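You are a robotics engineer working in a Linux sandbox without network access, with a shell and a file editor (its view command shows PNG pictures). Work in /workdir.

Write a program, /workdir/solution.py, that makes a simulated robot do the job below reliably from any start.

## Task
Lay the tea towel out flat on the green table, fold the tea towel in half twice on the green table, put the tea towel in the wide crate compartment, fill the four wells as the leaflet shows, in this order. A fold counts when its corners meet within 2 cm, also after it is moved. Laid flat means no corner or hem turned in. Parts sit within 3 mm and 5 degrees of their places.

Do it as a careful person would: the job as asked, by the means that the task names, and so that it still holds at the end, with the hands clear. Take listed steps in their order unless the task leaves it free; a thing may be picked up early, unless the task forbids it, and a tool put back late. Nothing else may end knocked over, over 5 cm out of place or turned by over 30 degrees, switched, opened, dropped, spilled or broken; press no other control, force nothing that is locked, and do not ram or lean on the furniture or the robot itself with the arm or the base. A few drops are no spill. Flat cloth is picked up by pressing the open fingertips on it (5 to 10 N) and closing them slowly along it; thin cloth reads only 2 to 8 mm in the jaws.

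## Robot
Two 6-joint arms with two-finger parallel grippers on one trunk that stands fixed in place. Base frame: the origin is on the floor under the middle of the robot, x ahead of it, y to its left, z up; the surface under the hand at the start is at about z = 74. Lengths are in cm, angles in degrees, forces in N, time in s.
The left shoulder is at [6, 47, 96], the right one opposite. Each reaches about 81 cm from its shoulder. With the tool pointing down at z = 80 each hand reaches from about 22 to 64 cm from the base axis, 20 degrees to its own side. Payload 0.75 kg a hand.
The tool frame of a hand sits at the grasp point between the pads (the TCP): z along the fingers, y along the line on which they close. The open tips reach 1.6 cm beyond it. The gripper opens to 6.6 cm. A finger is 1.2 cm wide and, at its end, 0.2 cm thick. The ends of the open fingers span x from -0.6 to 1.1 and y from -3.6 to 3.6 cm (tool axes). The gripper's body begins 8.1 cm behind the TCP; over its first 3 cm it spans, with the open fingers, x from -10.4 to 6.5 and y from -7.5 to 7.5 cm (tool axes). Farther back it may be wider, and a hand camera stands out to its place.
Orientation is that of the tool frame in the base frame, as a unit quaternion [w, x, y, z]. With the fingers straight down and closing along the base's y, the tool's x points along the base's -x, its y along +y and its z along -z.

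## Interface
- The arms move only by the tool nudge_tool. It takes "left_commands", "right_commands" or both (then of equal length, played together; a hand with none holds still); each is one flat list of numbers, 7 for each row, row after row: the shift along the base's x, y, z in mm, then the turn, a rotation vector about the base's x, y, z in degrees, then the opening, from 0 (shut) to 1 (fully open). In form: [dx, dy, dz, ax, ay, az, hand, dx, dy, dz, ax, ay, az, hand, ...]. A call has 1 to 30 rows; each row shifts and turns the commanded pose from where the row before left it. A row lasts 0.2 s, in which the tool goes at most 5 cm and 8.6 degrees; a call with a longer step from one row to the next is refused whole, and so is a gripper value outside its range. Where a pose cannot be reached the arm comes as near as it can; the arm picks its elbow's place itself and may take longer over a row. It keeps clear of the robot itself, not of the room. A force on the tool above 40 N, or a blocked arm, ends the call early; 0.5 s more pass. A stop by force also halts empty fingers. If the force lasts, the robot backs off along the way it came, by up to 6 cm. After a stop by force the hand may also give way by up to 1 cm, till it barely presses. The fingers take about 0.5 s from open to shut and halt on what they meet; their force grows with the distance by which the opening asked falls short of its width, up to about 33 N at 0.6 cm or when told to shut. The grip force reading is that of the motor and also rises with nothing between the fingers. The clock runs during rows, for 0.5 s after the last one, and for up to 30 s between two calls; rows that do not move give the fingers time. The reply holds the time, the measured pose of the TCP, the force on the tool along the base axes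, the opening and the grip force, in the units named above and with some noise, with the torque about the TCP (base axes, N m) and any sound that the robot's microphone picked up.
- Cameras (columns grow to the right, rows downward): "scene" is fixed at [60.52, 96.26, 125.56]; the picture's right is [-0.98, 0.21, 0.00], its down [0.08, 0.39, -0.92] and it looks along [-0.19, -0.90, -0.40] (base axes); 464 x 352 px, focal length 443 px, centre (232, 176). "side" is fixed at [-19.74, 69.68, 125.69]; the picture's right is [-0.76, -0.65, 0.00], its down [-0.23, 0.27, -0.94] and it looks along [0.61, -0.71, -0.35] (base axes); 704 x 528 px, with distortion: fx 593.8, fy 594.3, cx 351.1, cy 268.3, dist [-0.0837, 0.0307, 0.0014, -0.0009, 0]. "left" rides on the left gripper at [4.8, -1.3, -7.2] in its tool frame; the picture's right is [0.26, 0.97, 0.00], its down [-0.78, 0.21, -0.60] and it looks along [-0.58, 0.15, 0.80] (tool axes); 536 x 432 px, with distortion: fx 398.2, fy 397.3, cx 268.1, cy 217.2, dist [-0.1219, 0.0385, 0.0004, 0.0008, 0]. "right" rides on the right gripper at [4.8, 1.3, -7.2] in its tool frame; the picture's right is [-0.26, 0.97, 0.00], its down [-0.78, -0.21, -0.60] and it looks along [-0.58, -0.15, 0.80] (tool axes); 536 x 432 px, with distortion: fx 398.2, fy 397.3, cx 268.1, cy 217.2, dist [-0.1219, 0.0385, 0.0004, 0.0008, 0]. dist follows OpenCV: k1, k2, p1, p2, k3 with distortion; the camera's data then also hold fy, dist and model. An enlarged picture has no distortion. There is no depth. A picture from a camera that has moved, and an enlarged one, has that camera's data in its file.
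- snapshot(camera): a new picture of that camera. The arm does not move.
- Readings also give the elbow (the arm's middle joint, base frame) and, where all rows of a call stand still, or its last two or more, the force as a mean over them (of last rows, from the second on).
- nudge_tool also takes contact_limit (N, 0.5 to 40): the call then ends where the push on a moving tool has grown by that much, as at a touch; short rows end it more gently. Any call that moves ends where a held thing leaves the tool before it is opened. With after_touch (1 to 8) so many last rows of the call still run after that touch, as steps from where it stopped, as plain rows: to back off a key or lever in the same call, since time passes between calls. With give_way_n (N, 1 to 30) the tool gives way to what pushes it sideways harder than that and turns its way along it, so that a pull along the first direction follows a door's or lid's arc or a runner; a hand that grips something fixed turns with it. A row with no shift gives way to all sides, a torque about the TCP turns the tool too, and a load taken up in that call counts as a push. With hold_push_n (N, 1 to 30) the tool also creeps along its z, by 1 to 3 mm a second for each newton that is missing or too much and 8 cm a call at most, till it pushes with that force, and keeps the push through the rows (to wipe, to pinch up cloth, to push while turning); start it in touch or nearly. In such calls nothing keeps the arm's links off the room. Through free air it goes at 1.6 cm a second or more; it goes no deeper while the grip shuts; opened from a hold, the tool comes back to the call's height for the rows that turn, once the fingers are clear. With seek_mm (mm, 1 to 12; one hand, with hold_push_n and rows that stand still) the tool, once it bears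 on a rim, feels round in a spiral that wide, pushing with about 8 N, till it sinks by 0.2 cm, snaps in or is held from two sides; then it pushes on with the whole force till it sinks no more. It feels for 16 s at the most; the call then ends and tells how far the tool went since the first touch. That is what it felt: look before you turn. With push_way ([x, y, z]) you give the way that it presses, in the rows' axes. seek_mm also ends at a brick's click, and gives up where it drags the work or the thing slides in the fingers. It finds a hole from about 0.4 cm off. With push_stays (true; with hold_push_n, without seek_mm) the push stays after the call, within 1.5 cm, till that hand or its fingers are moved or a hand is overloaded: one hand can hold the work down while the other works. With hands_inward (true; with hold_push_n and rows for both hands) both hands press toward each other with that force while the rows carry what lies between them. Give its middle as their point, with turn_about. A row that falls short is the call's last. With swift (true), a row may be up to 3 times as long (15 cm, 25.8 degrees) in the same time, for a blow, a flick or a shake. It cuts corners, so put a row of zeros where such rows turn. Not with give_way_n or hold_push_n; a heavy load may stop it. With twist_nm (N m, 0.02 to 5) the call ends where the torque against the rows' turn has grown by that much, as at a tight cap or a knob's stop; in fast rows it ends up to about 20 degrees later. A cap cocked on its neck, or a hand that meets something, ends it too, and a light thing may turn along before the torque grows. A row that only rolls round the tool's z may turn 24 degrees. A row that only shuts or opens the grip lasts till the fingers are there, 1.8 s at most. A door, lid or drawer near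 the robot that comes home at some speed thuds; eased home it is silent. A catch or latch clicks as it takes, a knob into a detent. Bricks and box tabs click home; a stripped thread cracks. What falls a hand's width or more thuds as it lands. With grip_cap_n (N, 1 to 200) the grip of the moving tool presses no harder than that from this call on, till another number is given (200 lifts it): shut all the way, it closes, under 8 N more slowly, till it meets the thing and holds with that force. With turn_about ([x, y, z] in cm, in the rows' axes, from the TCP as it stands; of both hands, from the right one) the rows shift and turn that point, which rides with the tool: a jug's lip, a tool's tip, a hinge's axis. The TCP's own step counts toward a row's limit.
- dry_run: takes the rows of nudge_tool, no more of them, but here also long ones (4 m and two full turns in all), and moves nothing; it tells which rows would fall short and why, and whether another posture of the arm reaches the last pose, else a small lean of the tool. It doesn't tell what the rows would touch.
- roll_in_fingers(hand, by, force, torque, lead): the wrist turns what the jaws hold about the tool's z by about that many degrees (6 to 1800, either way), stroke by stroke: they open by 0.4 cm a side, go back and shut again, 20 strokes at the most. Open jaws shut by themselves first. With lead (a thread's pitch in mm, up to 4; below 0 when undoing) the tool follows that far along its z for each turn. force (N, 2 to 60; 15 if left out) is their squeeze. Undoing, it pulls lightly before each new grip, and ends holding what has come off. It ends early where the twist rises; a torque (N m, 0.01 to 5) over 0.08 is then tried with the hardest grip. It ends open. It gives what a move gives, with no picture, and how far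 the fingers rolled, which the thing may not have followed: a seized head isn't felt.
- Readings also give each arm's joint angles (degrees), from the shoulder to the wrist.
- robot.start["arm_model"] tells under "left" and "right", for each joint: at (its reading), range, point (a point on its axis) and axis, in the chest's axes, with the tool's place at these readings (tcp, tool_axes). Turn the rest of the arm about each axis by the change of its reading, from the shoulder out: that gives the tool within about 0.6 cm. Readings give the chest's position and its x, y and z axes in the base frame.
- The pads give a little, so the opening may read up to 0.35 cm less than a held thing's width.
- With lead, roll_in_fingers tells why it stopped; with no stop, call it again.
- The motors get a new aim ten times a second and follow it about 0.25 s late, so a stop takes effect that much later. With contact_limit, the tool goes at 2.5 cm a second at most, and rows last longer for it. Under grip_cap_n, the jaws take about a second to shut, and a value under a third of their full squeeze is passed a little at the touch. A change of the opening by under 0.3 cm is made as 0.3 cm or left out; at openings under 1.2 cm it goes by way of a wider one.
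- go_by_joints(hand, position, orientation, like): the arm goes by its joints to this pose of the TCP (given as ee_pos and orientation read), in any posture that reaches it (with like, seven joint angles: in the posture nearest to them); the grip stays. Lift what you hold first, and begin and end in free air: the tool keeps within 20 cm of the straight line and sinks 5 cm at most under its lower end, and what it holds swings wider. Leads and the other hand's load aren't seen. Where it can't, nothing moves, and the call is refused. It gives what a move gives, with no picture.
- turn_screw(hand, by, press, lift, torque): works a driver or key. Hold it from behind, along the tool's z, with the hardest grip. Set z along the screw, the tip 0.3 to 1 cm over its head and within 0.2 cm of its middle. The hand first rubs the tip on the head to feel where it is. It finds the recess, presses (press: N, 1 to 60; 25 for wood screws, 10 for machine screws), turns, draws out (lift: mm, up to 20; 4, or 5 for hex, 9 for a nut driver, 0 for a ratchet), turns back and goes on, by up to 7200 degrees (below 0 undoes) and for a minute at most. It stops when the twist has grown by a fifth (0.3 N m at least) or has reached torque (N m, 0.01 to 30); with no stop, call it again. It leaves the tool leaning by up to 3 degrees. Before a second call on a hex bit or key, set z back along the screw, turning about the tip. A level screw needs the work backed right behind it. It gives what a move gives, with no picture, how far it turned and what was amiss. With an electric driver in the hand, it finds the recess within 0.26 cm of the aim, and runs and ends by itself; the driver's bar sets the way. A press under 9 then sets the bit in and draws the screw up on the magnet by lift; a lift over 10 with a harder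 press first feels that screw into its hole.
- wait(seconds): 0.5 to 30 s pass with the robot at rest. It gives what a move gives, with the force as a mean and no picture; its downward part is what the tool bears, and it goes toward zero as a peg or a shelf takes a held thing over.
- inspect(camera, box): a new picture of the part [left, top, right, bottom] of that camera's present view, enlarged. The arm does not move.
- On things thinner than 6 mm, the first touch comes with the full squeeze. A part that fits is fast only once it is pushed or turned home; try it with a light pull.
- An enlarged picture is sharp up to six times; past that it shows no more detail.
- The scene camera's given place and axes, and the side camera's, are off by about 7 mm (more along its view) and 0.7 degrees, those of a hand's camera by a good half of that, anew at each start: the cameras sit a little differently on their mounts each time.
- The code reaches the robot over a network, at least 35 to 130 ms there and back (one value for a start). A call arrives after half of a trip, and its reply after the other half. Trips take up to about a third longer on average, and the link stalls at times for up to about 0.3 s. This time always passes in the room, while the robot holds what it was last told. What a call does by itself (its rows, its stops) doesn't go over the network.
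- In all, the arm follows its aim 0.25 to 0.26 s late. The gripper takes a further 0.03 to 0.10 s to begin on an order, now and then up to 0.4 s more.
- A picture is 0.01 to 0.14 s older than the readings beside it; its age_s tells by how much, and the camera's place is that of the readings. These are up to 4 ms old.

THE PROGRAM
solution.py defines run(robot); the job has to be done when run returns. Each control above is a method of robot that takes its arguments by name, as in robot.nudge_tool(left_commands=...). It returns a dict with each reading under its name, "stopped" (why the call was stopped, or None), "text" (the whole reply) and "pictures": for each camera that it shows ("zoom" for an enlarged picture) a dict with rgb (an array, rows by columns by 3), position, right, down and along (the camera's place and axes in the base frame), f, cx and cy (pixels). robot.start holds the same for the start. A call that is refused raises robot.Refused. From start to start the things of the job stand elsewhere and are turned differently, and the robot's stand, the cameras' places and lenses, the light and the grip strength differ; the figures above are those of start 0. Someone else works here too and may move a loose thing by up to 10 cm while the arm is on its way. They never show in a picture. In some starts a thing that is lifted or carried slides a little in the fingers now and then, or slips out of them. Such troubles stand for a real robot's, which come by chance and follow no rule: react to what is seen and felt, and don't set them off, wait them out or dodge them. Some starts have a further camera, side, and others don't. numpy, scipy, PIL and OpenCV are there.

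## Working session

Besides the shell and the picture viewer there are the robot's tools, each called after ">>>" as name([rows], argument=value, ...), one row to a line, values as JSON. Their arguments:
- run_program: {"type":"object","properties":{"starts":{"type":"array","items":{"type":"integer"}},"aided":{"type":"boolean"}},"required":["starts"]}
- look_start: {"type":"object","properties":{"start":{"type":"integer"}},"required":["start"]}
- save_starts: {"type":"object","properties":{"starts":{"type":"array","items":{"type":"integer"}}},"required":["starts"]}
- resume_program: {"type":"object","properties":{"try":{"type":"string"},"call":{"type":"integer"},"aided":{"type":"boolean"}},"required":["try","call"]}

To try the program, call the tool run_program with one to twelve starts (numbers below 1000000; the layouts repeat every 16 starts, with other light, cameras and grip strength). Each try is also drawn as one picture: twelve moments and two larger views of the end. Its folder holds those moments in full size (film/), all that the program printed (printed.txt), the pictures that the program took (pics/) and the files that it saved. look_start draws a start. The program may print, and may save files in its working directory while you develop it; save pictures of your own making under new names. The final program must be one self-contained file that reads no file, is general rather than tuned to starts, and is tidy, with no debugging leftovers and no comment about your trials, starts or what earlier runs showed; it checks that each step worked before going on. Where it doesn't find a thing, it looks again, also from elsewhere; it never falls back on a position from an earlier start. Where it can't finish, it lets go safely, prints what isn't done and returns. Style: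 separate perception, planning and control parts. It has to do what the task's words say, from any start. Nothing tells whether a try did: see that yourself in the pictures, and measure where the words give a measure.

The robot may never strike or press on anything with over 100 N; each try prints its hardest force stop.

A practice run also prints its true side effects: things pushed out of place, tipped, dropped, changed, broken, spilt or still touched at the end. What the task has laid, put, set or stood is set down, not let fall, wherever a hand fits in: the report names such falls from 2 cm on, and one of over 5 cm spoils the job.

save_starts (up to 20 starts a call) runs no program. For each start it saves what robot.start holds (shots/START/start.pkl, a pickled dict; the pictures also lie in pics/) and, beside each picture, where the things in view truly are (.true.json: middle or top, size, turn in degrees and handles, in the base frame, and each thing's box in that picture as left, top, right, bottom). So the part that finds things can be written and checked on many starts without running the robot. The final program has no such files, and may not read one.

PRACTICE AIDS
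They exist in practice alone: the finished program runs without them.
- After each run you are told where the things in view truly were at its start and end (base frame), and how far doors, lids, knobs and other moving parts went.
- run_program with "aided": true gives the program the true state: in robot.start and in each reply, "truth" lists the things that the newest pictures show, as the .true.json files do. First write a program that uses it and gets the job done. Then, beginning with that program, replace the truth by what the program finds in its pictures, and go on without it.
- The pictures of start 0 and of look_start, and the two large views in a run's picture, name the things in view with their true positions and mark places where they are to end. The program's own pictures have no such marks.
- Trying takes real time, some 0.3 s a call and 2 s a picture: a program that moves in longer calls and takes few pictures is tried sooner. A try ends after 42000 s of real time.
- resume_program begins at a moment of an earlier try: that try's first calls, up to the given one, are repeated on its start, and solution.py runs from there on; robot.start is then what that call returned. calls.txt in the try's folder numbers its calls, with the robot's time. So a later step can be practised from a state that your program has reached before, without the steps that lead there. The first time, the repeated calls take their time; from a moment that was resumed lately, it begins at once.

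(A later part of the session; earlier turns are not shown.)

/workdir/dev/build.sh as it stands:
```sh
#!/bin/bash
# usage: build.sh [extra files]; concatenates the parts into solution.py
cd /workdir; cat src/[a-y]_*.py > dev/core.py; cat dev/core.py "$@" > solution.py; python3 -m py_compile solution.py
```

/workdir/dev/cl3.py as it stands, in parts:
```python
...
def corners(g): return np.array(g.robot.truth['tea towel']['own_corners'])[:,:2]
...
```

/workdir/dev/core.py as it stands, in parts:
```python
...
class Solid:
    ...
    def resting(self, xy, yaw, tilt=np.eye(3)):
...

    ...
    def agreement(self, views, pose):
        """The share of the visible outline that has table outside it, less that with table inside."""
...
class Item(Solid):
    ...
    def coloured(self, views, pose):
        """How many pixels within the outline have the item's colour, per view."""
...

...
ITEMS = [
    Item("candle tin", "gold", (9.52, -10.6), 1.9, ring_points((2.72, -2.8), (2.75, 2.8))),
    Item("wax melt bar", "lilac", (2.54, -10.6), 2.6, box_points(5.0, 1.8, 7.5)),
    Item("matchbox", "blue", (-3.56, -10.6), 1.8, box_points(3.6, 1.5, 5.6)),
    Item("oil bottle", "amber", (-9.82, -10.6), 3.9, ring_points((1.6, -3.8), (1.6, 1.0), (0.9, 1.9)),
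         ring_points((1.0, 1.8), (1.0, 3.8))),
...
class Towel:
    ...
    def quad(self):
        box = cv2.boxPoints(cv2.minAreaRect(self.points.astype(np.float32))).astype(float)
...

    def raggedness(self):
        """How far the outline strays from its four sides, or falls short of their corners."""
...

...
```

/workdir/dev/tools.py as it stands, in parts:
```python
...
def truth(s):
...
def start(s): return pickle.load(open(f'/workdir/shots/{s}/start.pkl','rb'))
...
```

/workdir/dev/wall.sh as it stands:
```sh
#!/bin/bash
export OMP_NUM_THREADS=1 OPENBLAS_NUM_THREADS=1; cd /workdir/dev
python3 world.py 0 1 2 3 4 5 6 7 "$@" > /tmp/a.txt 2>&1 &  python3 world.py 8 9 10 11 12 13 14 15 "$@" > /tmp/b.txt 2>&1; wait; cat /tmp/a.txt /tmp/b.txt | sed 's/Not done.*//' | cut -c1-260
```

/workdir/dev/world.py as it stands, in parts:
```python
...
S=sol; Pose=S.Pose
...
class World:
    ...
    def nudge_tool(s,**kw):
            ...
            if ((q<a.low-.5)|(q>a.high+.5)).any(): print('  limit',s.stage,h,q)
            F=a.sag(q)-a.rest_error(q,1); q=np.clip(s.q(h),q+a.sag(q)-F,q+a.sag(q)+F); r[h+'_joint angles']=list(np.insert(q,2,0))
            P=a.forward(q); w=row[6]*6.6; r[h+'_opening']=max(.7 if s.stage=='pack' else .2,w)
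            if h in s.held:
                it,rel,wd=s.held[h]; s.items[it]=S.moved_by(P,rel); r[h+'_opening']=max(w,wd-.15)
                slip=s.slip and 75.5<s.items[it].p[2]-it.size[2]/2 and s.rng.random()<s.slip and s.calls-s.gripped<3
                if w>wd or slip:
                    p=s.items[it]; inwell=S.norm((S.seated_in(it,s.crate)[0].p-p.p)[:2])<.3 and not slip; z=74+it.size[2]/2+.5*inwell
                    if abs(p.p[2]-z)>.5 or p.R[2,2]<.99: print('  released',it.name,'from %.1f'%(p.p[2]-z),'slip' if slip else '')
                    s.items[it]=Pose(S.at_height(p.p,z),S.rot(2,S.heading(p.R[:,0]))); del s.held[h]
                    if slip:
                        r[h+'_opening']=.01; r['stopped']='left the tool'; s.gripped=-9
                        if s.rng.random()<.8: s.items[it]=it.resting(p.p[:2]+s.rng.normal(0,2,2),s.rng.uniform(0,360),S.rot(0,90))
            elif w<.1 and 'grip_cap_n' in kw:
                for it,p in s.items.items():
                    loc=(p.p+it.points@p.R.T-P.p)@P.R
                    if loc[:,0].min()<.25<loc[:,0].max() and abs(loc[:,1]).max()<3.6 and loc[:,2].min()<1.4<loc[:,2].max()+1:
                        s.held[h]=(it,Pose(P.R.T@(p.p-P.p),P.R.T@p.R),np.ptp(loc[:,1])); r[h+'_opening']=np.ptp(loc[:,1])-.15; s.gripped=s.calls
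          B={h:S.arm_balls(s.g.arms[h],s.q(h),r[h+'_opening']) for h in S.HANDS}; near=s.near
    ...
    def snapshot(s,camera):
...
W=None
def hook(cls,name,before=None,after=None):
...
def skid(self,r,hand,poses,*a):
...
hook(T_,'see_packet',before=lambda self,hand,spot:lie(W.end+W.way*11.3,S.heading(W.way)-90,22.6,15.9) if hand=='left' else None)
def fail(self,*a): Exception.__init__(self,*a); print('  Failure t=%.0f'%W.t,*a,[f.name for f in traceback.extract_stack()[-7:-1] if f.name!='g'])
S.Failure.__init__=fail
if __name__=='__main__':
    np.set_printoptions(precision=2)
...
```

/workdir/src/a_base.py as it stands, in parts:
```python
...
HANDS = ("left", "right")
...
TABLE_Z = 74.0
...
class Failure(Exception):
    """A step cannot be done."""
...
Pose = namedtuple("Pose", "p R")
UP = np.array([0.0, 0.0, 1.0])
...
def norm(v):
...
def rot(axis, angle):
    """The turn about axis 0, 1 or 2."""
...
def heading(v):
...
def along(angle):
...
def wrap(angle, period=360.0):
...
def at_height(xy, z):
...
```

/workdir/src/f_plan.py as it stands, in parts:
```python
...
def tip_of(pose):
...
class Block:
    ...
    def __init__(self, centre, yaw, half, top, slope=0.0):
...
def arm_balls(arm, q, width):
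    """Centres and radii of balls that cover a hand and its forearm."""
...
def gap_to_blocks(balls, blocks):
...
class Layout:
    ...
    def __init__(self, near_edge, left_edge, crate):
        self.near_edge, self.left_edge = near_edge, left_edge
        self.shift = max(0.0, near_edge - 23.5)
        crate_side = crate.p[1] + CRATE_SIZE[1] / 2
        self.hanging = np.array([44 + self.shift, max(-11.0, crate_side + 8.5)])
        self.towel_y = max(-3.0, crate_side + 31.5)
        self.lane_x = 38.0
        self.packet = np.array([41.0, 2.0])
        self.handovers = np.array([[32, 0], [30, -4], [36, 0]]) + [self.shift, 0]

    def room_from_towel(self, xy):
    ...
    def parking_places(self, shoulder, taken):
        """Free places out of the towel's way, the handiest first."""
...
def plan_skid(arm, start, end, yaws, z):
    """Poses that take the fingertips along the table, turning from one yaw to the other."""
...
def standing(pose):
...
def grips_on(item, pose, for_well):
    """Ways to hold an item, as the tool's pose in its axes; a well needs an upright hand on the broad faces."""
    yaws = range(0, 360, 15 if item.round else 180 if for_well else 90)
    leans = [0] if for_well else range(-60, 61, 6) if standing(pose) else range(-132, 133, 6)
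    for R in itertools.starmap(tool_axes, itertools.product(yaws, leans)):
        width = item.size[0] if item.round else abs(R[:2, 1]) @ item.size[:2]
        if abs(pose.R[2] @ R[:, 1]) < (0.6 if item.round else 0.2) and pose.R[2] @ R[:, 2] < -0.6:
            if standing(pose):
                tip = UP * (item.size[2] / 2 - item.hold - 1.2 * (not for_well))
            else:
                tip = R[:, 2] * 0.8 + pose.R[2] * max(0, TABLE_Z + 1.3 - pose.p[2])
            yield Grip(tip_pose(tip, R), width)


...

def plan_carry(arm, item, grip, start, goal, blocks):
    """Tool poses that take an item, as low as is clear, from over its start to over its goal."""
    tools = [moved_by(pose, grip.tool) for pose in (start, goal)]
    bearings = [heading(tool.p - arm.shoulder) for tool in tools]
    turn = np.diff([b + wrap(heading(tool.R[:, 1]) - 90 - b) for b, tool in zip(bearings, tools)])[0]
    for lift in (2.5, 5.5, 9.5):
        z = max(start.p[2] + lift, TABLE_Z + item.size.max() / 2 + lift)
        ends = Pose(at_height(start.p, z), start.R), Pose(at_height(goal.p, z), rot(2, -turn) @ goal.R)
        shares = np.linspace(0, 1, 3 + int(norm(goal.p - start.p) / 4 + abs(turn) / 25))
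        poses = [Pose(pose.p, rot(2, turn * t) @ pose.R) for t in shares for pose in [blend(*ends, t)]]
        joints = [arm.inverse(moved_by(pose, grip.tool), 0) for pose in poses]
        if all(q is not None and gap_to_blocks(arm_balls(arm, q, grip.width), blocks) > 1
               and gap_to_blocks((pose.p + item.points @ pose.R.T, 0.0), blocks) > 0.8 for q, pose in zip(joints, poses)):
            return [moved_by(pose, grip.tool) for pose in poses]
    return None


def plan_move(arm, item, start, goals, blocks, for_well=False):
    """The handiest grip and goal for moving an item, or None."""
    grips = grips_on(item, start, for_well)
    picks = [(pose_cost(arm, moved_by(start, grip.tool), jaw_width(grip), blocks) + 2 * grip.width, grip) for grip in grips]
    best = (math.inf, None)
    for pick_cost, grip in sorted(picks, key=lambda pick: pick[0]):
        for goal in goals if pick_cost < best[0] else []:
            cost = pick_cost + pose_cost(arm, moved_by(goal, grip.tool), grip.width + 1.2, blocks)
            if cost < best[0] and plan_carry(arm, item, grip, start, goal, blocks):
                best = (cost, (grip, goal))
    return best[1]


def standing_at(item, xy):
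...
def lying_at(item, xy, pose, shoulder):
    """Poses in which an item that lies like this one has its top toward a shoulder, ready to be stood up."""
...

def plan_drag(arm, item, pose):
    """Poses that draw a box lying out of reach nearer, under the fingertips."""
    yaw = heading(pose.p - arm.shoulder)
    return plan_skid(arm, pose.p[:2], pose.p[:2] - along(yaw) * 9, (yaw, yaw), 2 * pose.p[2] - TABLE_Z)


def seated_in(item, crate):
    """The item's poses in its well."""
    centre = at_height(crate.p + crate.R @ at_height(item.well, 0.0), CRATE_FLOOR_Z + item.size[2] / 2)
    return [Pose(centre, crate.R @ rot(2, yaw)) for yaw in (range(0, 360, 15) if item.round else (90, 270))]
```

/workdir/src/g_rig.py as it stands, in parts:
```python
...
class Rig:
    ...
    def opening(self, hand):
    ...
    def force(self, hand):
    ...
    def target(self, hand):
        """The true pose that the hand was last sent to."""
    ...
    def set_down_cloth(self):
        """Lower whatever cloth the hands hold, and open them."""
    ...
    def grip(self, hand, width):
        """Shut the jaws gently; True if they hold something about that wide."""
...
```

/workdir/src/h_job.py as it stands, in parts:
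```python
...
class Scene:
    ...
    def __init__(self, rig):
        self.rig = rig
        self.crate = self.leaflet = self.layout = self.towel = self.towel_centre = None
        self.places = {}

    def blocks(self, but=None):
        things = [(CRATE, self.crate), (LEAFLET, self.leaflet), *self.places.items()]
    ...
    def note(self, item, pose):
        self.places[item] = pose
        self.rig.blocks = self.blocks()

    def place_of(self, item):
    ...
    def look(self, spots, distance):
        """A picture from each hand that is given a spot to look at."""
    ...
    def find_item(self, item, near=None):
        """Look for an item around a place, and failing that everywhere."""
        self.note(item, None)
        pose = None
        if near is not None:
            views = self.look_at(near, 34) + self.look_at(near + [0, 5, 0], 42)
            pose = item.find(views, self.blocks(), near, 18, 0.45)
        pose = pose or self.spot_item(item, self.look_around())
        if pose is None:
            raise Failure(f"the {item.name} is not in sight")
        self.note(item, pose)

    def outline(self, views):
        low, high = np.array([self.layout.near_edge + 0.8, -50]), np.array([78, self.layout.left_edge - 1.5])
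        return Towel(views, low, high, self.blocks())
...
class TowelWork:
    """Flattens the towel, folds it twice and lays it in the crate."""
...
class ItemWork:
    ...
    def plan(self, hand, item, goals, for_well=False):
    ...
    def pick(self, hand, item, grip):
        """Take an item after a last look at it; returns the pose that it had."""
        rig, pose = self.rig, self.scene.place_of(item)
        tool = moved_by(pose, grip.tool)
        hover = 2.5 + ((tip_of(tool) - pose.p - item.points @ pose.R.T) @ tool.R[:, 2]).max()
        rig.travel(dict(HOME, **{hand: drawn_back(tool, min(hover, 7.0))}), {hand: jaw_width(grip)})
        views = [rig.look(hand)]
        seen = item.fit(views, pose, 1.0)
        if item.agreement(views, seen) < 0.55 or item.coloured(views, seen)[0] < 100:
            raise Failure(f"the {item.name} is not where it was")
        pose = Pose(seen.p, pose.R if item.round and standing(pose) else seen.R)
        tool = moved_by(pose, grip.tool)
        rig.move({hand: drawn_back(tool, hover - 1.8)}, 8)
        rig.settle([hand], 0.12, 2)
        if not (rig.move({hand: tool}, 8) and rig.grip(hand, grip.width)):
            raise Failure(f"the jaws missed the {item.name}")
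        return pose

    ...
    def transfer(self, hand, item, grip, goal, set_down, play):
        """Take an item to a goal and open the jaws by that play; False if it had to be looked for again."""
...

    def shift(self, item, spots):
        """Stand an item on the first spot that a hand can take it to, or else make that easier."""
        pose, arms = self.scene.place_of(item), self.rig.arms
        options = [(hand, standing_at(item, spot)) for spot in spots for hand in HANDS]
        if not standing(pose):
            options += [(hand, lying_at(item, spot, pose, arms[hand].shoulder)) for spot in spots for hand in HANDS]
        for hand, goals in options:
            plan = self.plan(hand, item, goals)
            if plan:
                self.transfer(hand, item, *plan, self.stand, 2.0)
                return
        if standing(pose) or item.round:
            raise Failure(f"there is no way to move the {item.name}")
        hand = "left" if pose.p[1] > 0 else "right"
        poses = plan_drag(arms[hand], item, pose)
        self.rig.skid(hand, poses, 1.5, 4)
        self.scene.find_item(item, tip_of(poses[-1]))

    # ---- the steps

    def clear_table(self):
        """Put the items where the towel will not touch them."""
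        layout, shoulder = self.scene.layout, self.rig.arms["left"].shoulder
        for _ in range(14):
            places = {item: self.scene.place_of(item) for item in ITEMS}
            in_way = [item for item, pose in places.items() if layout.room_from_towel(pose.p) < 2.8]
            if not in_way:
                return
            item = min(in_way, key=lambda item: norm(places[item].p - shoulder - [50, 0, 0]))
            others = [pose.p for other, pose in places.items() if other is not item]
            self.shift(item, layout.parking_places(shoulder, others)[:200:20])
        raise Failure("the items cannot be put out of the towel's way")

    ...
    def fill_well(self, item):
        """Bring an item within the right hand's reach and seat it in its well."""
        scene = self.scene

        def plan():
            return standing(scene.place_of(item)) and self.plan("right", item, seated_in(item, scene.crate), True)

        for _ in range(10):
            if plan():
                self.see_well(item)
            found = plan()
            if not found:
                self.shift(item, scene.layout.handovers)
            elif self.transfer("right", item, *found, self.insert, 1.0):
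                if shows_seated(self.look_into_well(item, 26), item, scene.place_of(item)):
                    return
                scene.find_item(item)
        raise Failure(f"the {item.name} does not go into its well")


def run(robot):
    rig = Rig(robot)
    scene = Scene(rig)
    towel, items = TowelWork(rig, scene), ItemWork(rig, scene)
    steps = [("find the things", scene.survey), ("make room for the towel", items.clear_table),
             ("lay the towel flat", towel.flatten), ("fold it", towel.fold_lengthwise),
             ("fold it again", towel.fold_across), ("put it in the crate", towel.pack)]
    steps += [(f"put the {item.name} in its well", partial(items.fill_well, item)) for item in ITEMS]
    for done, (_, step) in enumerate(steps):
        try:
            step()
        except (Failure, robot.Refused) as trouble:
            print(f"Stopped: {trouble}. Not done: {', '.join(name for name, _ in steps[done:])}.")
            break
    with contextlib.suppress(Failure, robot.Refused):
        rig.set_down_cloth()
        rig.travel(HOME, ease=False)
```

```bash
cd /workdir; python3 - <<'E'
p='src/f_plan.py'; s=open(p).read()
old=s[s.index("def plan_drag("):s.index("def seated_in(")]
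new='''def plan_drag(arm, pose, blocks):
    """Poses that draw an item, lying where it cannot be gripped, into the clear under the fingertips."""
    yaw = heading(pose.p - arm.shoulder)
    ways = [np.linspace(pose.p, pose.p - at_height(along(yaw + swing), 0.0) * 9, 6) for swing in (0, 30, -30, 60, -60, 90, -90)]
    way = max(ways, key=lambda way: min(4.5, gap_to_blocks((way[2:], 0.0), blocks)))
    return plan_skid(arm, way[0, :2], way[-1, :2], (yaw, yaw), 2 * pose.p[2] - TABLE_Z)


'''
s=s.replace(old,new)
open(p,'w').write(s)
p='src/h_job.py'; s=open(p).read()
s=s.replace("        if standing(pose) or item.round:\n","        if standing(pose):\n").replace("plan_drag(arms[hand], item, pose)","plan_drag(arms[hand], pose, self.scene.blocks(item))")
s=s.replace('''        if item.agreement(views, seen) < 0.55 or item.coloured(views, seen)[0] < 100:
            raise Failure(f"the {item.name} is not where it was")
        pose = Pose(seen.p, pose.R if item.round and standing(pose) else seen.R)
''','''        if item.agreement(views, seen) > 0.55 and item.coloured(views, seen)[0] > 100:
            pose = Pose(seen.p, pose.R if item.round and standing(pose) else seen.R)
        elif item not in self.scene.confirmed:
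            raise Failure(f"the {item.name} is not where it was")
''')
s=s.replace("        self.places = {}\n","        self.places = {}\n        self.confirmed = set()\n")
s=s.replace('''        self.places[item] = pose
''','''        self.places[item] = pose
        self.confirmed.discard(item)
''')
s=s.replace('''        self.note(item, None)
        pose = None
''','''        before, pose = self.places[item], None
        self.note(item, None)
''')
s=s.replace('''            raise Failure(f"the {item.name} is not in sight")
        self.note(item, pose)
''','''            raise Failure(f"the {item.name} is not in sight")
        self.note(item, pose)
        if before and norm(pose.p - before.p) < 0.8:
            self.confirmed.add(item)
''')
s=s.replace("        for _ in range(10):\n            if plan():","        for _ in range(12):\n            if plan():")
open(p,'w').write(s)
p='dev/world.py'; s=open(p).read()
s=s.replace("""                    if abs(p.p[2]-z)>.5 or p.R[2,2]<.99: print('  released',it.name,'from %.1f'%(p.p[2]-z),'slip' if slip else '')
                    s.items[it]=Pose(S.at_height(p.p,z),S.rot(2,S.heading(p.R[:,0]))); del s.held[h]
""","""                    up=p.R[2,2]; del s.held[h]
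                    if abs(up)>.9: s.items[it]=Pose(S.at_height(p.p,z),S.rot(2,S.heading(p.R[:,0])))
                    else: s.items[it]=it.resting(p.p[:2],S.heading(p.R[:,2])+90,S.rot(0,90))
                    if not slip and (abs(p.p[2]-s.items[it].p[2])>.5 or .1<abs(up)<.99 or up<-.9 and it.round): print('  released',it.name,'from %.1f up %.2f'%(p.p[2]-s.items[it].p[2],up))
""")
s=s.replace("def fail(self,*a): Exception.__init__(self,*a); print(","def fail(self,*a): Exception.__init__(self,*a); 'lost or caught' in a[0] or print(")
open(p,'w').write(s)
E
dev/build.sh; dev/wall.sh slip | grep -v "^  wells\|^  near\|^  t .*{}" | cut -c1-200
```

```text
== start 0
  t 598 cpu 19 calls 285 pics 73 [26, 93, 164, 187, 234, 282, 334, 457, 546] {('well wax melt bar', 'stand'): -0.3, ('well matchbox', 'oil bottle'): -0.9}
== start 1
  Failure t=548 the wax melt bar does not go into its well ['<module>', 'run', 'fill_well']
Stopped: the wax melt bar does not go into its well. 
  t 552 cpu 20 calls 293 pics 66 [26, 133, 190, 213, 260, 308, 358] {('well wax melt bar', 'oil bottle'): 0.0}
== start 2
  released candle tin from 0.1 up -1.00
  t 668 cpu 29 calls 322 pics 83 [25, 228, 304, 327, 375, 423, 525, 570, 616] {('flatten', 'stand'): 0.2, ('well candle tin', 'stand'): -0.2, ('well candle tin', 'wax melt bar'): -0.1, ('well wax melt
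== start 3
== start 4
  t 591 cpu 18 calls 275 pics 69 [26, 132, 206, 229, 276, 325, 379, 436, 538] {('clear', 'stand'): 0.8}
== start 5
  released candle tin from 0.2 up -1.00
  t 648 cpu 25 calls 305 pics 80 [25, 193, 253, 277, 324, 373, 468, 516, 562] {('clear', 'stand'): 0.4, ('well candle tin', 'stand'): -0.0, ('well candle tin', 'matchbox'): 0.8, ('well wax melt bar', 
== start 6
  released candle tin from -0.0 up -1.00
  released candle tin from 0.3 up -1.00
  t 650 cpu 24 calls 298 pics 75 [27, 120, 176, 199, 247, 295, 385, 539, 597] {('well candle tin', 'wax melt bar'): -0.7, ('well matchbox', 'oil bottle'): 0.6}
== start 7
  Failure t=634 the wax melt bar does not go into its well ['<module>', 'run', 'fill_well']
Stopped: the wax melt bar does not go into its well. 
  t 637 cpu 25 calls 329 pics 75 [26, 165, 237, 259, 307, 355, 453] {('flatten', 'hands'): 0.7, ('well candle tin', 'oil bottle'): 0.7, ('well wax melt bar', 'matchbox'): 0.2}
== start 8
  released candle tin from -0.0 up -1.00
  dragged matchbox
  Failure t=479 the matchbox is not where it was ['run', 'fill_well', 'shift', 'transfer', 'pick']
  Failure t=515 the matchbox is not where it was ['run', 'fill_well', 'shift', 'transfer', 'pick']
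== start 9
  dragged matchbox
  Failure t=639 the matchbox does not go into its well ['<module>', 'run', 'fill_well']
Stopped: the matchbox does not go into its well. 
  t 643 cpu 20 calls 312 pics 76 [26, 113, 186, 209, 256, 305, 354, 410] {('well matchbox', 'oil bottle'): -1.0}
== start 10
  dragged oil bottle
  dragged oil bottle
  dragged oil bottle
  dragged oil bottle
  dragged oil bottle
  Failure t=166 the oil bottle is not in sight ['<module>', 'run', 'clear_table', 'shift', 'find_item']
Stopped: the oil bottle is not in sight. 
  t 169 cpu 21 calls 91 pics 46 [26] {('clear', 'stand'): 0.7}
== start 11
  Failure t=98 the oil bottle is not where it was ['run', 'clear_table', 'shift', 'transfer', 'pick']
  released candle tin from 0.2 up -1.00
  released candle tin from -0.0 up -1.00
  released candle tin from 0.0 up -1.00
  released candle tin from -0.0 up -1.00
  Failure t=834 the wax melt bar does not go into its well ['<module>', 'run', 'fill_well']
Stopped: the wax melt bar does not go into its well. 
  t 837 cpu 30 calls 418 pics 101 [26, 129, 202, 225, 273, 321, 604] {('well candle tin', 'stand'): -0.2, ('well wax melt bar', 'matchbox'): 0.3}
== start 12
  Failure t=718 the left hand cannot reach [31.  0. 81.] ['shift', 'transfer', 'carry', 'bring', 'move', 'track']
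  Failure t=746 the left hand cannot reach [31.  0. 81.] ['shift', 'transfer', 'carry', 'bring', 'move', 'track']
  Failure t=799 the left hand cannot reach [31.  0. 81.] ['shift', 'transfer', 'carry', 'bring', 'move', 'track']
  Failure t=826 the left hand cannot reach [31.  0. 81.] ['shift', 'transfer', 'carry', 'bring', 'move', 'track']
  Failure t=854 the left hand cannot reach [31.  0. 81.] ['shift', 'transfer', 'carry', 'bring', 'move', 'track']
  Failure t=913 the oil bottle does not go into its well ['<module>', 'run', 'fill_well']
Stopped: the oil bottle does not go into its well. 
  t 916 cpu 33 calls 423 pics 107 [26, 112, 182, 205, 252, 301, 351, 469, 617] {('flatten', 'hands'): 0.5, ('well oil bottle', 'stand'): 0.7}
== start 13
  dragged candle tin
  released candle tin from 0.2 up -1.00
  dragged matchbox
  Failure t=287 the items cannot be put out of the towel's way ['<module>', 'run', 'clear_table']
Stopped: the items cannot be put out of the towel's way. 
== start 14
  dragged wax melt bar
  released candle tin from 0.1 up -1.00
  released candle tin from 0.2 up -1.00
  dragged wax melt bar
  dragged wax melt bar
  Failure t=751 the wax melt bar does not go into its well ['<module>', 'run', 'fill_well']
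Stopped: the wax melt bar does not go into its well. 
  t 754 cpu 29 calls 389 pics 91 [26, 162, 237, 260, 307, 357, 565] {('flatten', 'stand'): 0.4, ('well wax melt bar', 'matchbox'): -0.6, ('well wax melt bar', 'oil bottle'): -1.5}
== start 15
  released candle tin from 0.0 up -1.00
```

```bash
cd /workdir/dev; python3 - <<'E'
p='world.py'; s=open(p).read()
s=s.replace("if __name__=='__main__':","""if 'trace' in sys.argv:
    hook(S.ItemWork,'transfer',before=lambda self,hand,it,grip,goal,*a:print('  t%.0f'%W.t,hand[0],it.name[:5],self.scene.places[it].p.round(),'up %.0f'%self.scene.places[it].R[2,2],'axis %.0f'%S.heading(self.scene.places[it].R[:,2]),'->',goal.p.round(),'up %.0f'%goal.R[2,2],'yaw %.0f'%S.heading(goal.R[:,0]),'w %.1f'%grip.width))
if __name__=='__main__':""")
open(p,'w').write(s)
E
python3 world.py 1 slip trace | tail -12 | cut -c1-160; python3 world.py 10 slip trace | tail -12 | cut -c1-160
```

```text
  t438 l wax m [32.  0. 75.] up 0 axis 119 -> [32.  0. 75.] up 0 yaw -151 w 5.0
  t452 l wax m [32.  0. 75.] up 0 axis 119 -> [32.  0. 75.] up 0 yaw -151 w 5.0
  t466 l wax m [32.  0. 75.] up 0 axis 119 -> [32.  0. 75.] up 0 yaw -151 w 5.0
  t479 l wax m [32.  0. 75.] up 0 axis 119 -> [32.  0. 75.] up 0 yaw -151 w 5.0
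  t498 l wax m [34. -1. 75.] up 0 axis 13 -> [32.  0. 75.] up 0 yaw -151 w 5.0
  t519 l wax m [32.  0. 75.] up 0 axis 119 -> [32.  0. 75.] up 0 yaw -151 w 5.0
  t534 l wax m [32.  0. 75.] up 0 axis 119 -> [32.  0. 75.] up 0 yaw -151 w 5.0
  Failure t=548 the wax melt bar does not go into its well ['<module>', 'run', 'fill_well']
Stopped: the wax melt bar does not go into its well. Not done: put the wax melt bar in its well, put the matchbox in its well, put the oil bottle in its well.
  t 552 cpu 27 calls 293 pics 66 [26, 133, 190, 213, 260, 308, 358] {('well wax melt bar', 'oil bottle'): 0.0}
  wells [0.03, 61.02, 95.41, 89.67]
  near oil bottle ['shift', 'transfer', 'pick', 'move', 'follow', [53.0, 34.0, 75.0], [33.0, -38.0, 98.0]]
  t41 l wax m [49. 20. 78.] up 1 axis 0 -> [54. 32. 78.] up 1 yaw -15 w 1.8
  t57 l oil b [26.  8. 78.] up 1 axis 0 -> [66. 40. 78.] up 1 yaw 135 w 3.2
  t76 l oil b [27.  8. 76.] up 0 axis -44 -> [66. 40. 78.] up 1 yaw 30 w 3.2
  dragged oil bottle
  dragged oil bottle
  dragged oil bottle
  dragged oil bottle
  dragged oil bottle
  Failure t=166 the oil bottle is not in sight ['<module>', 'run', 'clear_table', 'shift', 'find_item']
Stopped: the oil bottle is not in sight. Not done: make room for the towel, lay the towel flat, fold it, fold it again, put it in the crate, put the candle tin 
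  t 169 cpu 29 calls 91 pics 46 [26] {('clear', 'stand'): 0.7}
  wells [95.06, 87.09, 92.85, 105.13]
```

```bash
cd /workdir; python3 - <<'E'
p='src/f_plan.py'; s=open(p).read()
old=s[s.index("def plan_drag("):s.index("def seated_in(")]
new='''def plan_drag(arm, pose, toward, blocks):
    """Poses that draw an item, lying where it cannot be gripped, into the clear under the fingertips."""
    yaw, angle = heading(pose.p - arm.shoulder), heading(toward - pose.p[:2])
    ways = [np.linspace(pose.p, pose.p + at_height(along(angle + swing), 0.0) * 8, 6) for swing in (0, 30, -30, 60, -60)]
    way = max(ways, key=lambda way: min(4.5, gap_to_blocks((way[2:], 0.0), blocks)))
    return plan_skid(arm, way[0, :2], way[-1, :2], (yaw, yaw), 2 * pose.p[2] - TABLE_Z)


'''
s=s.replace(old,new)
s=s.replace("        self.handovers = np.array([[32, 0], [30, -4], [36, 0]]) + [self.shift, 0]","        self.handovers = np.array([[32, 0], [30, -4], [36, 0]]) + [self.shift, 0]\n        self.clearings = np.array([[44, 16], [42, 26], [46, 6]])")
s=s.replace('''        if all(q is not None and gap_to_blocks(arm_balls(arm, q, grip.width), blocks) > 1
               and gap_to_blocks((pose.p + item.points @ pose.R.T, 0.0), blocks) > 0.8 for q, pose in zip(joints, poses)):
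''','''        if all(q is not None and gap_to_blocks(arm_balls(arm, q, grip.width), blocks) > 1 and item_gap(item, pose, blocks) > 0.8
               for q, pose in zip(joints, poses)) and abs(np.diff(joints, axis=0)).max() < 90:
''')
s=s.replace('''def plan_carry(''','''def item_gap(item, pose, blocks):
    return gap_to_blocks((pose.p + item.points @ pose.R.T, 0.0), blocks)


def plan_carry(''')
s=s.replace('''    best = (math.inf, None)
    for pick_cost, grip''','''    goals = [goal for goal in goals if for_well or item_gap(item, goal, blocks) > 1]
    best = (math.inf, None)
    for pick_cost, grip''')
open(p,'w').write(s)
p='src/h_job.py'; s=open(p).read()
old=s[s.index("    def shift(self, item, spots):"):s.index("    # ---- the steps")]
new='''    def shift(self, item, spots, clearings):
        """Stand an item on the first spot that a hand can take it to; a lying one may go by way of a clearing."""
        pose, arms = self.scene.place_of(item), self.rig.arms
        options = [(hand, standing_at(item, spot)) for spot in spots for hand in HANDS]
        if not standing(pose):
            options += [(hand, standing_at(item, spot)) for spot in clearings for hand in HANDS]
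            options += [(hand, lying_at(item, spot, pose, arms[hand].shoulder)) for spot in clearings for hand in HANDS]
        for hand, goals in options:
            plan = self.plan(hand, item, goals)
            if plan:
                self.transfer(hand, item, *plan, self.stand, 2.0)
                return
        if standing(pose):
            raise Failure(f"there is no way to move the {item.name}")
        hand = "left" if pose.p[1] > 0 else "right"
        poses = plan_drag(arms[hand], pose, self.scene.layout.clearings[0], self.scene.blocks(item))
        self.rig.skid(hand, poses, 1.5, 4)
        self.scene.find_item(item, tip_of(poses[-1]))

'''
s=s.replace(old,new)
s=s.replace("            self.shift(item, layout.parking_places(shoulder, others)[:200:20])","            places = layout.parking_places(shoulder, others)\n            self.shift(item, places[:200:20], places[:60:20])")
s=s.replace("self.shift(item, scene.layout.handovers)","self.shift(item, scene.layout.handovers, scene.layout.clearings)")
open(p,'w').write(s)
E
dev/build.sh; dev/wall.sh slip | grep "Stopped\|Error\|^  t " | cut -c1-60
cat > dev/log1.py <<'E'


# ---- logging for practice
job = run
def number(): return int(os.getcwd().split('start')[-1].split('_')[0])
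TAP = None
NAMES = dict(zip(ITEMS, ('candle tin', 'wax melt bar', 'blue matchbox', 'small oil bottle')))
def say(*a): TAP.say(*a)
def fresh():
    TAP.snapshot(camera='scene'); return TAP.truth
def tw(tag, side=False):
    if side and 'side' in TAP.start['pictures']: TAP.snapshot(camera='side')
    T = fresh().get('tea towel')
    if T: say(tag, 'open', T['lies_open'], 'top', T['top_z'], T['own_corners'])
def ti(item, tag, pose=None):
    T = TAP.truth.get(NAMES[item])
    if T: say(tag, item.name, T['centre'], 'yaw', T['yaw'], 'tilt', T['tilt'], '' if pose is None else 'est err %s dyaw %.0f up %.0f' % (pose.p - T['centre'], wrap(heading(pose.R[:, 0]) - T['yaw'], 180), pose.R[2, 2]))
def hook(cls, name, before=None, after=None):
    f = getattr(cls, name)
    def g(self, *a, **k):
        if before: before(self, *a)
        r = f(self, *a, **k)
        if after: after(self, r, *a)
        return r
    setattr(cls, name, g)
def fhook(name, after):
    f = globals()[name]
    def g(*a, **k):
        r = f(*a, **k); after(r, *a); return r
    globals()[name] = g
def fail(self, *a):
    Exception.__init__(self, *a); say('FAILURE', *a, [f.name for f in traceback.extract_stack()[-8:-1] if f.name != 'g'])
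Failure.__init__ = fail
def rep(g, hands, tag):
    for h in hands:
        a, b = g.pose(h), g.target(h); say(tag, h[0], 'tip', tip_of(a), 'err', tip_of(a) - tip_of(b), 'op', g.opening(h), 'F', g.force(h))
def surveyed(s, r):
    pickle.dump({h: a.errors for h, a in s.rig.arms.items()}, open('cal.pkl', 'wb'))
    say('crate', s.crate.p, heading(s.crate.R[:, 0]), 'leaflet', s.leaflet.p, 'edges', s.layout.near_edge, s.layout.left_edge)
    for it in ITEMS: ti(it, 'found', s.places[it]) if s.places[it] else say('NOT FOUND', it.name)
hook(Scene, 'survey', after=surveyed)
hook(Scene, 'find_item', after=lambda s, r, it, *a: (fresh(), ti(it, 'refound', s.places[it])))
def seen(s, t, *a):
    say('seen', t.quad.corners.round(1).tolist(), 'L', t.quad.lengths, 'W', t.quad.widths, 'rag %.1f area %.0f' % (t.raggedness(), t.area)); tw('is', True)
hook(Scene, 'see_towel', after=seen)
for cls, names in ((TowelWork, ('flatten', 'fold_lengthwise', 'fold_across', 'pack')), (ItemWork, ('clear_table', 'fill_well'))):
    for n in names: hook(cls, n, lambda s, *a, n=n: say('STAGE', n, *[x.name for x in a]), lambda s, r, *a, n=n: say('DONE', n, *[x.name for x in a]))
hook(TowelWork, 'choose_hem', after=lambda s, r, t: say('hem', [r[0].corners[h].p for h in HANDS], r[0].length, 'pull', r[1]))
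hook(Rig, 'pinch', lambda g, P, *a: say('pinch', [(h[0], k.spot, round(k.yaw), k.pitch, k.inset) for h, k in P.items()]), lambda g, r, P, *a: (rep(g, P, 'pinched'), [g.look(h) for h in P], tw('pinched')))
hook(Rig, 'let_go', lambda g, P, *a: (rep(g, P, 'held'), tw('held')))
hook(TowelWork, 'trail', after=lambda s, r, *a: tw('trailed', True))
hook(TowelWork, 'take_overhang', after=lambda s, r, *a: (say('depth', r), rep(s.rig, ['left'], 'drawn'), tw('drawn', True)))
hook(TowelWork, 'pack', after=lambda s, r: tw('packed', True))
fhook('towel_in_crate', lambda r, *a: (say('in crate', r), tw('crate', True)))
fhook('align_wells', lambda r, v, c, i: say('wells', r[0].p, heading(r[0].R[:, 0]), 'share %.2f' % r[1]))
fhook('shows_seated', lambda r, v, it, p: (fresh(), say('seated?', r), ti(it, 'final')))
hook(ItemWork, 'pick', after=lambda s, r, h, it, grip: (ti(it, 'picked', r), rep(s.rig, [h], 'grip')))
hook(ItemWork, 'insert', after=lambda s, r, h, *a: (rep(s.rig, [h], 'down'), s.rig.look(h)))
hook(Rig, 'feel_for_hole', lambda g, h: rep(g, [h], 'RIM'), lambda g, r, h: (rep(g, [h], 'felt'), say(g.reading['text'][:200].replace('\n', ' | '))))
def settled(g, r, hands, tol=0, *a):
    if tol == 0.07:
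        g.look('right'); rep(g, hands, 'over well'); it = g.item; fresh(); ti(it, 'hover')
hook(Rig, 'settle', after=settled)
hook(ItemWork, 'transfer', lambda s, h, it, *a: setattr(s.rig, 'item', it), lambda s, r, h, it, g, goal, *a: ti(it, 'put %s' % r, goal) if fresh() else 0)
def go_on(name):
    f = getattr(TowelWork, name)
    def g(self):
        if getattr(self, 'broken', False): return
        try: f(self)
        except Failure:
            self.broken = True; say('TOWEL GIVEN UP in', name); self.rig.set_down_cloth()
    setattr(TowelWork, name, g)
def main(robot):
    global TAP
    TAP = robot; variant(number()); job(robot)
E
cat > dev/v20.py <<'E'
def variant(n):
    TowelWork.RELEASE_HEIGHT = (2.0, 2.4, 3.2)[n % 3]; say('variant release', TowelWork.RELEASE_HEIGHT)
    for name in ('flatten', 'fold_lengthwise', 'fold_across', 'pack'): go_on(name)
E
sed -i 's/^def run(robot):/def practice(robot):/' dev/devkit.py; echo 'run = practice' > dev/last.py; dev/build.sh dev/devkit.py dev/log1.py dev/v20.py dev/last.py
cd dev; cat > wlog.py <<'E'
import os,sys; from world import *
import world
os.makedirs('/tmp/start99',exist_ok=True); os.chdir('/tmp/start99')
W=world.W=World(3); W.times=[]; f=W.snapshot; W.snapshot=lambda camera: f(camera) if camera in S.HANDS else dict(pictures={},truth=list(truth(3).values()))
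S.Failure.__init__=S.fail; S.run(W); print(W.t); os.system('tail -5 dev.txt | cut -c1-200; wc -l dev.txt')
E
python3 wlog.py
```

```text
  t 677 cpu 24 calls 320 pics 79 [26, 93, 164, 187, 234, 282
Stopped: the wax melt bar does not go into its well. 
  t 555 cpu 23 calls 289 pics 70 [26, 133, 190, 213, 260, 30
  t 777 cpu 37 calls 373 pics 96 [25, 228, 304, 327, 375, 42
  t 539 cpu 20 calls 256 pics 65 [26, 163, 224, 247, 295, 34
  t 591 cpu 25 calls 275 pics 69 [26, 132, 206, 229, 276, 32
Stopped: the wax melt bar does not go into its well. 
  t 703 cpu 32 calls 348 pics 90 [25, 193, 253, 277, 324, 37
Stopped: the wax melt bar does not go into its well. 
  t 635 cpu 28 calls 318 pics 81 [27, 120, 176, 199, 247, 29
Stopped: the left hand cannot reach [58. 52. 84.]. 
  t 532 cpu 25 calls 250 pics 73 [26, 165, 237, 259, 307, 35
  t 642 cpu 24 calls 291 pics 73 [26, 82, 155, 178, 224, 273
  t 680 cpu 27 calls 330 pics 83 [26, 113, 186, 209, 256, 30
  t 754 cpu 40 calls 357 pics 94 [26, 128, 201, 224, 272, 32
  t 772 cpu 33 calls 372 pics 90 [26, 134, 208, 230, 278, 32
  t 758 cpu 29 calls 355 pics 91 [26, 112, 182, 205, 252, 30
Stopped: the items cannot be put out of the towel's way. 
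  t 280 cpu 18 calls 148 pics 54 [26] {}
  t 586 cpu 23 calls 277 pics 71 [26, 176, 252, 275, 322, 37
Stopped: the matchbox does not go into its well. 
  t 789 cpu 37 calls 398 pics 95 [26, 180, 254, 276, 324, 37
[331 457s 19r] down r tip [ 32.22 -44.64  78.2 ] err [0. 0. 0.] op 3.0344279178637534 F [ 0.5 -0.3  0.2]
[335 460s 20r] put True oil bottle [48.1, 42.6, 77.8] yaw -111.0 tilt 0 est err [-15.88 -87.25   0.5 ] dyaw -39 up 1
[338 463s 20r] seated? True
[338 463s 20r] final oil bottle [48.1, 42.6, 77.8] yaw -111.0 tilt 0 
[338 463s 20r] DONE fill_well oil bottle
121 dev.txt
466.7999999999995
```

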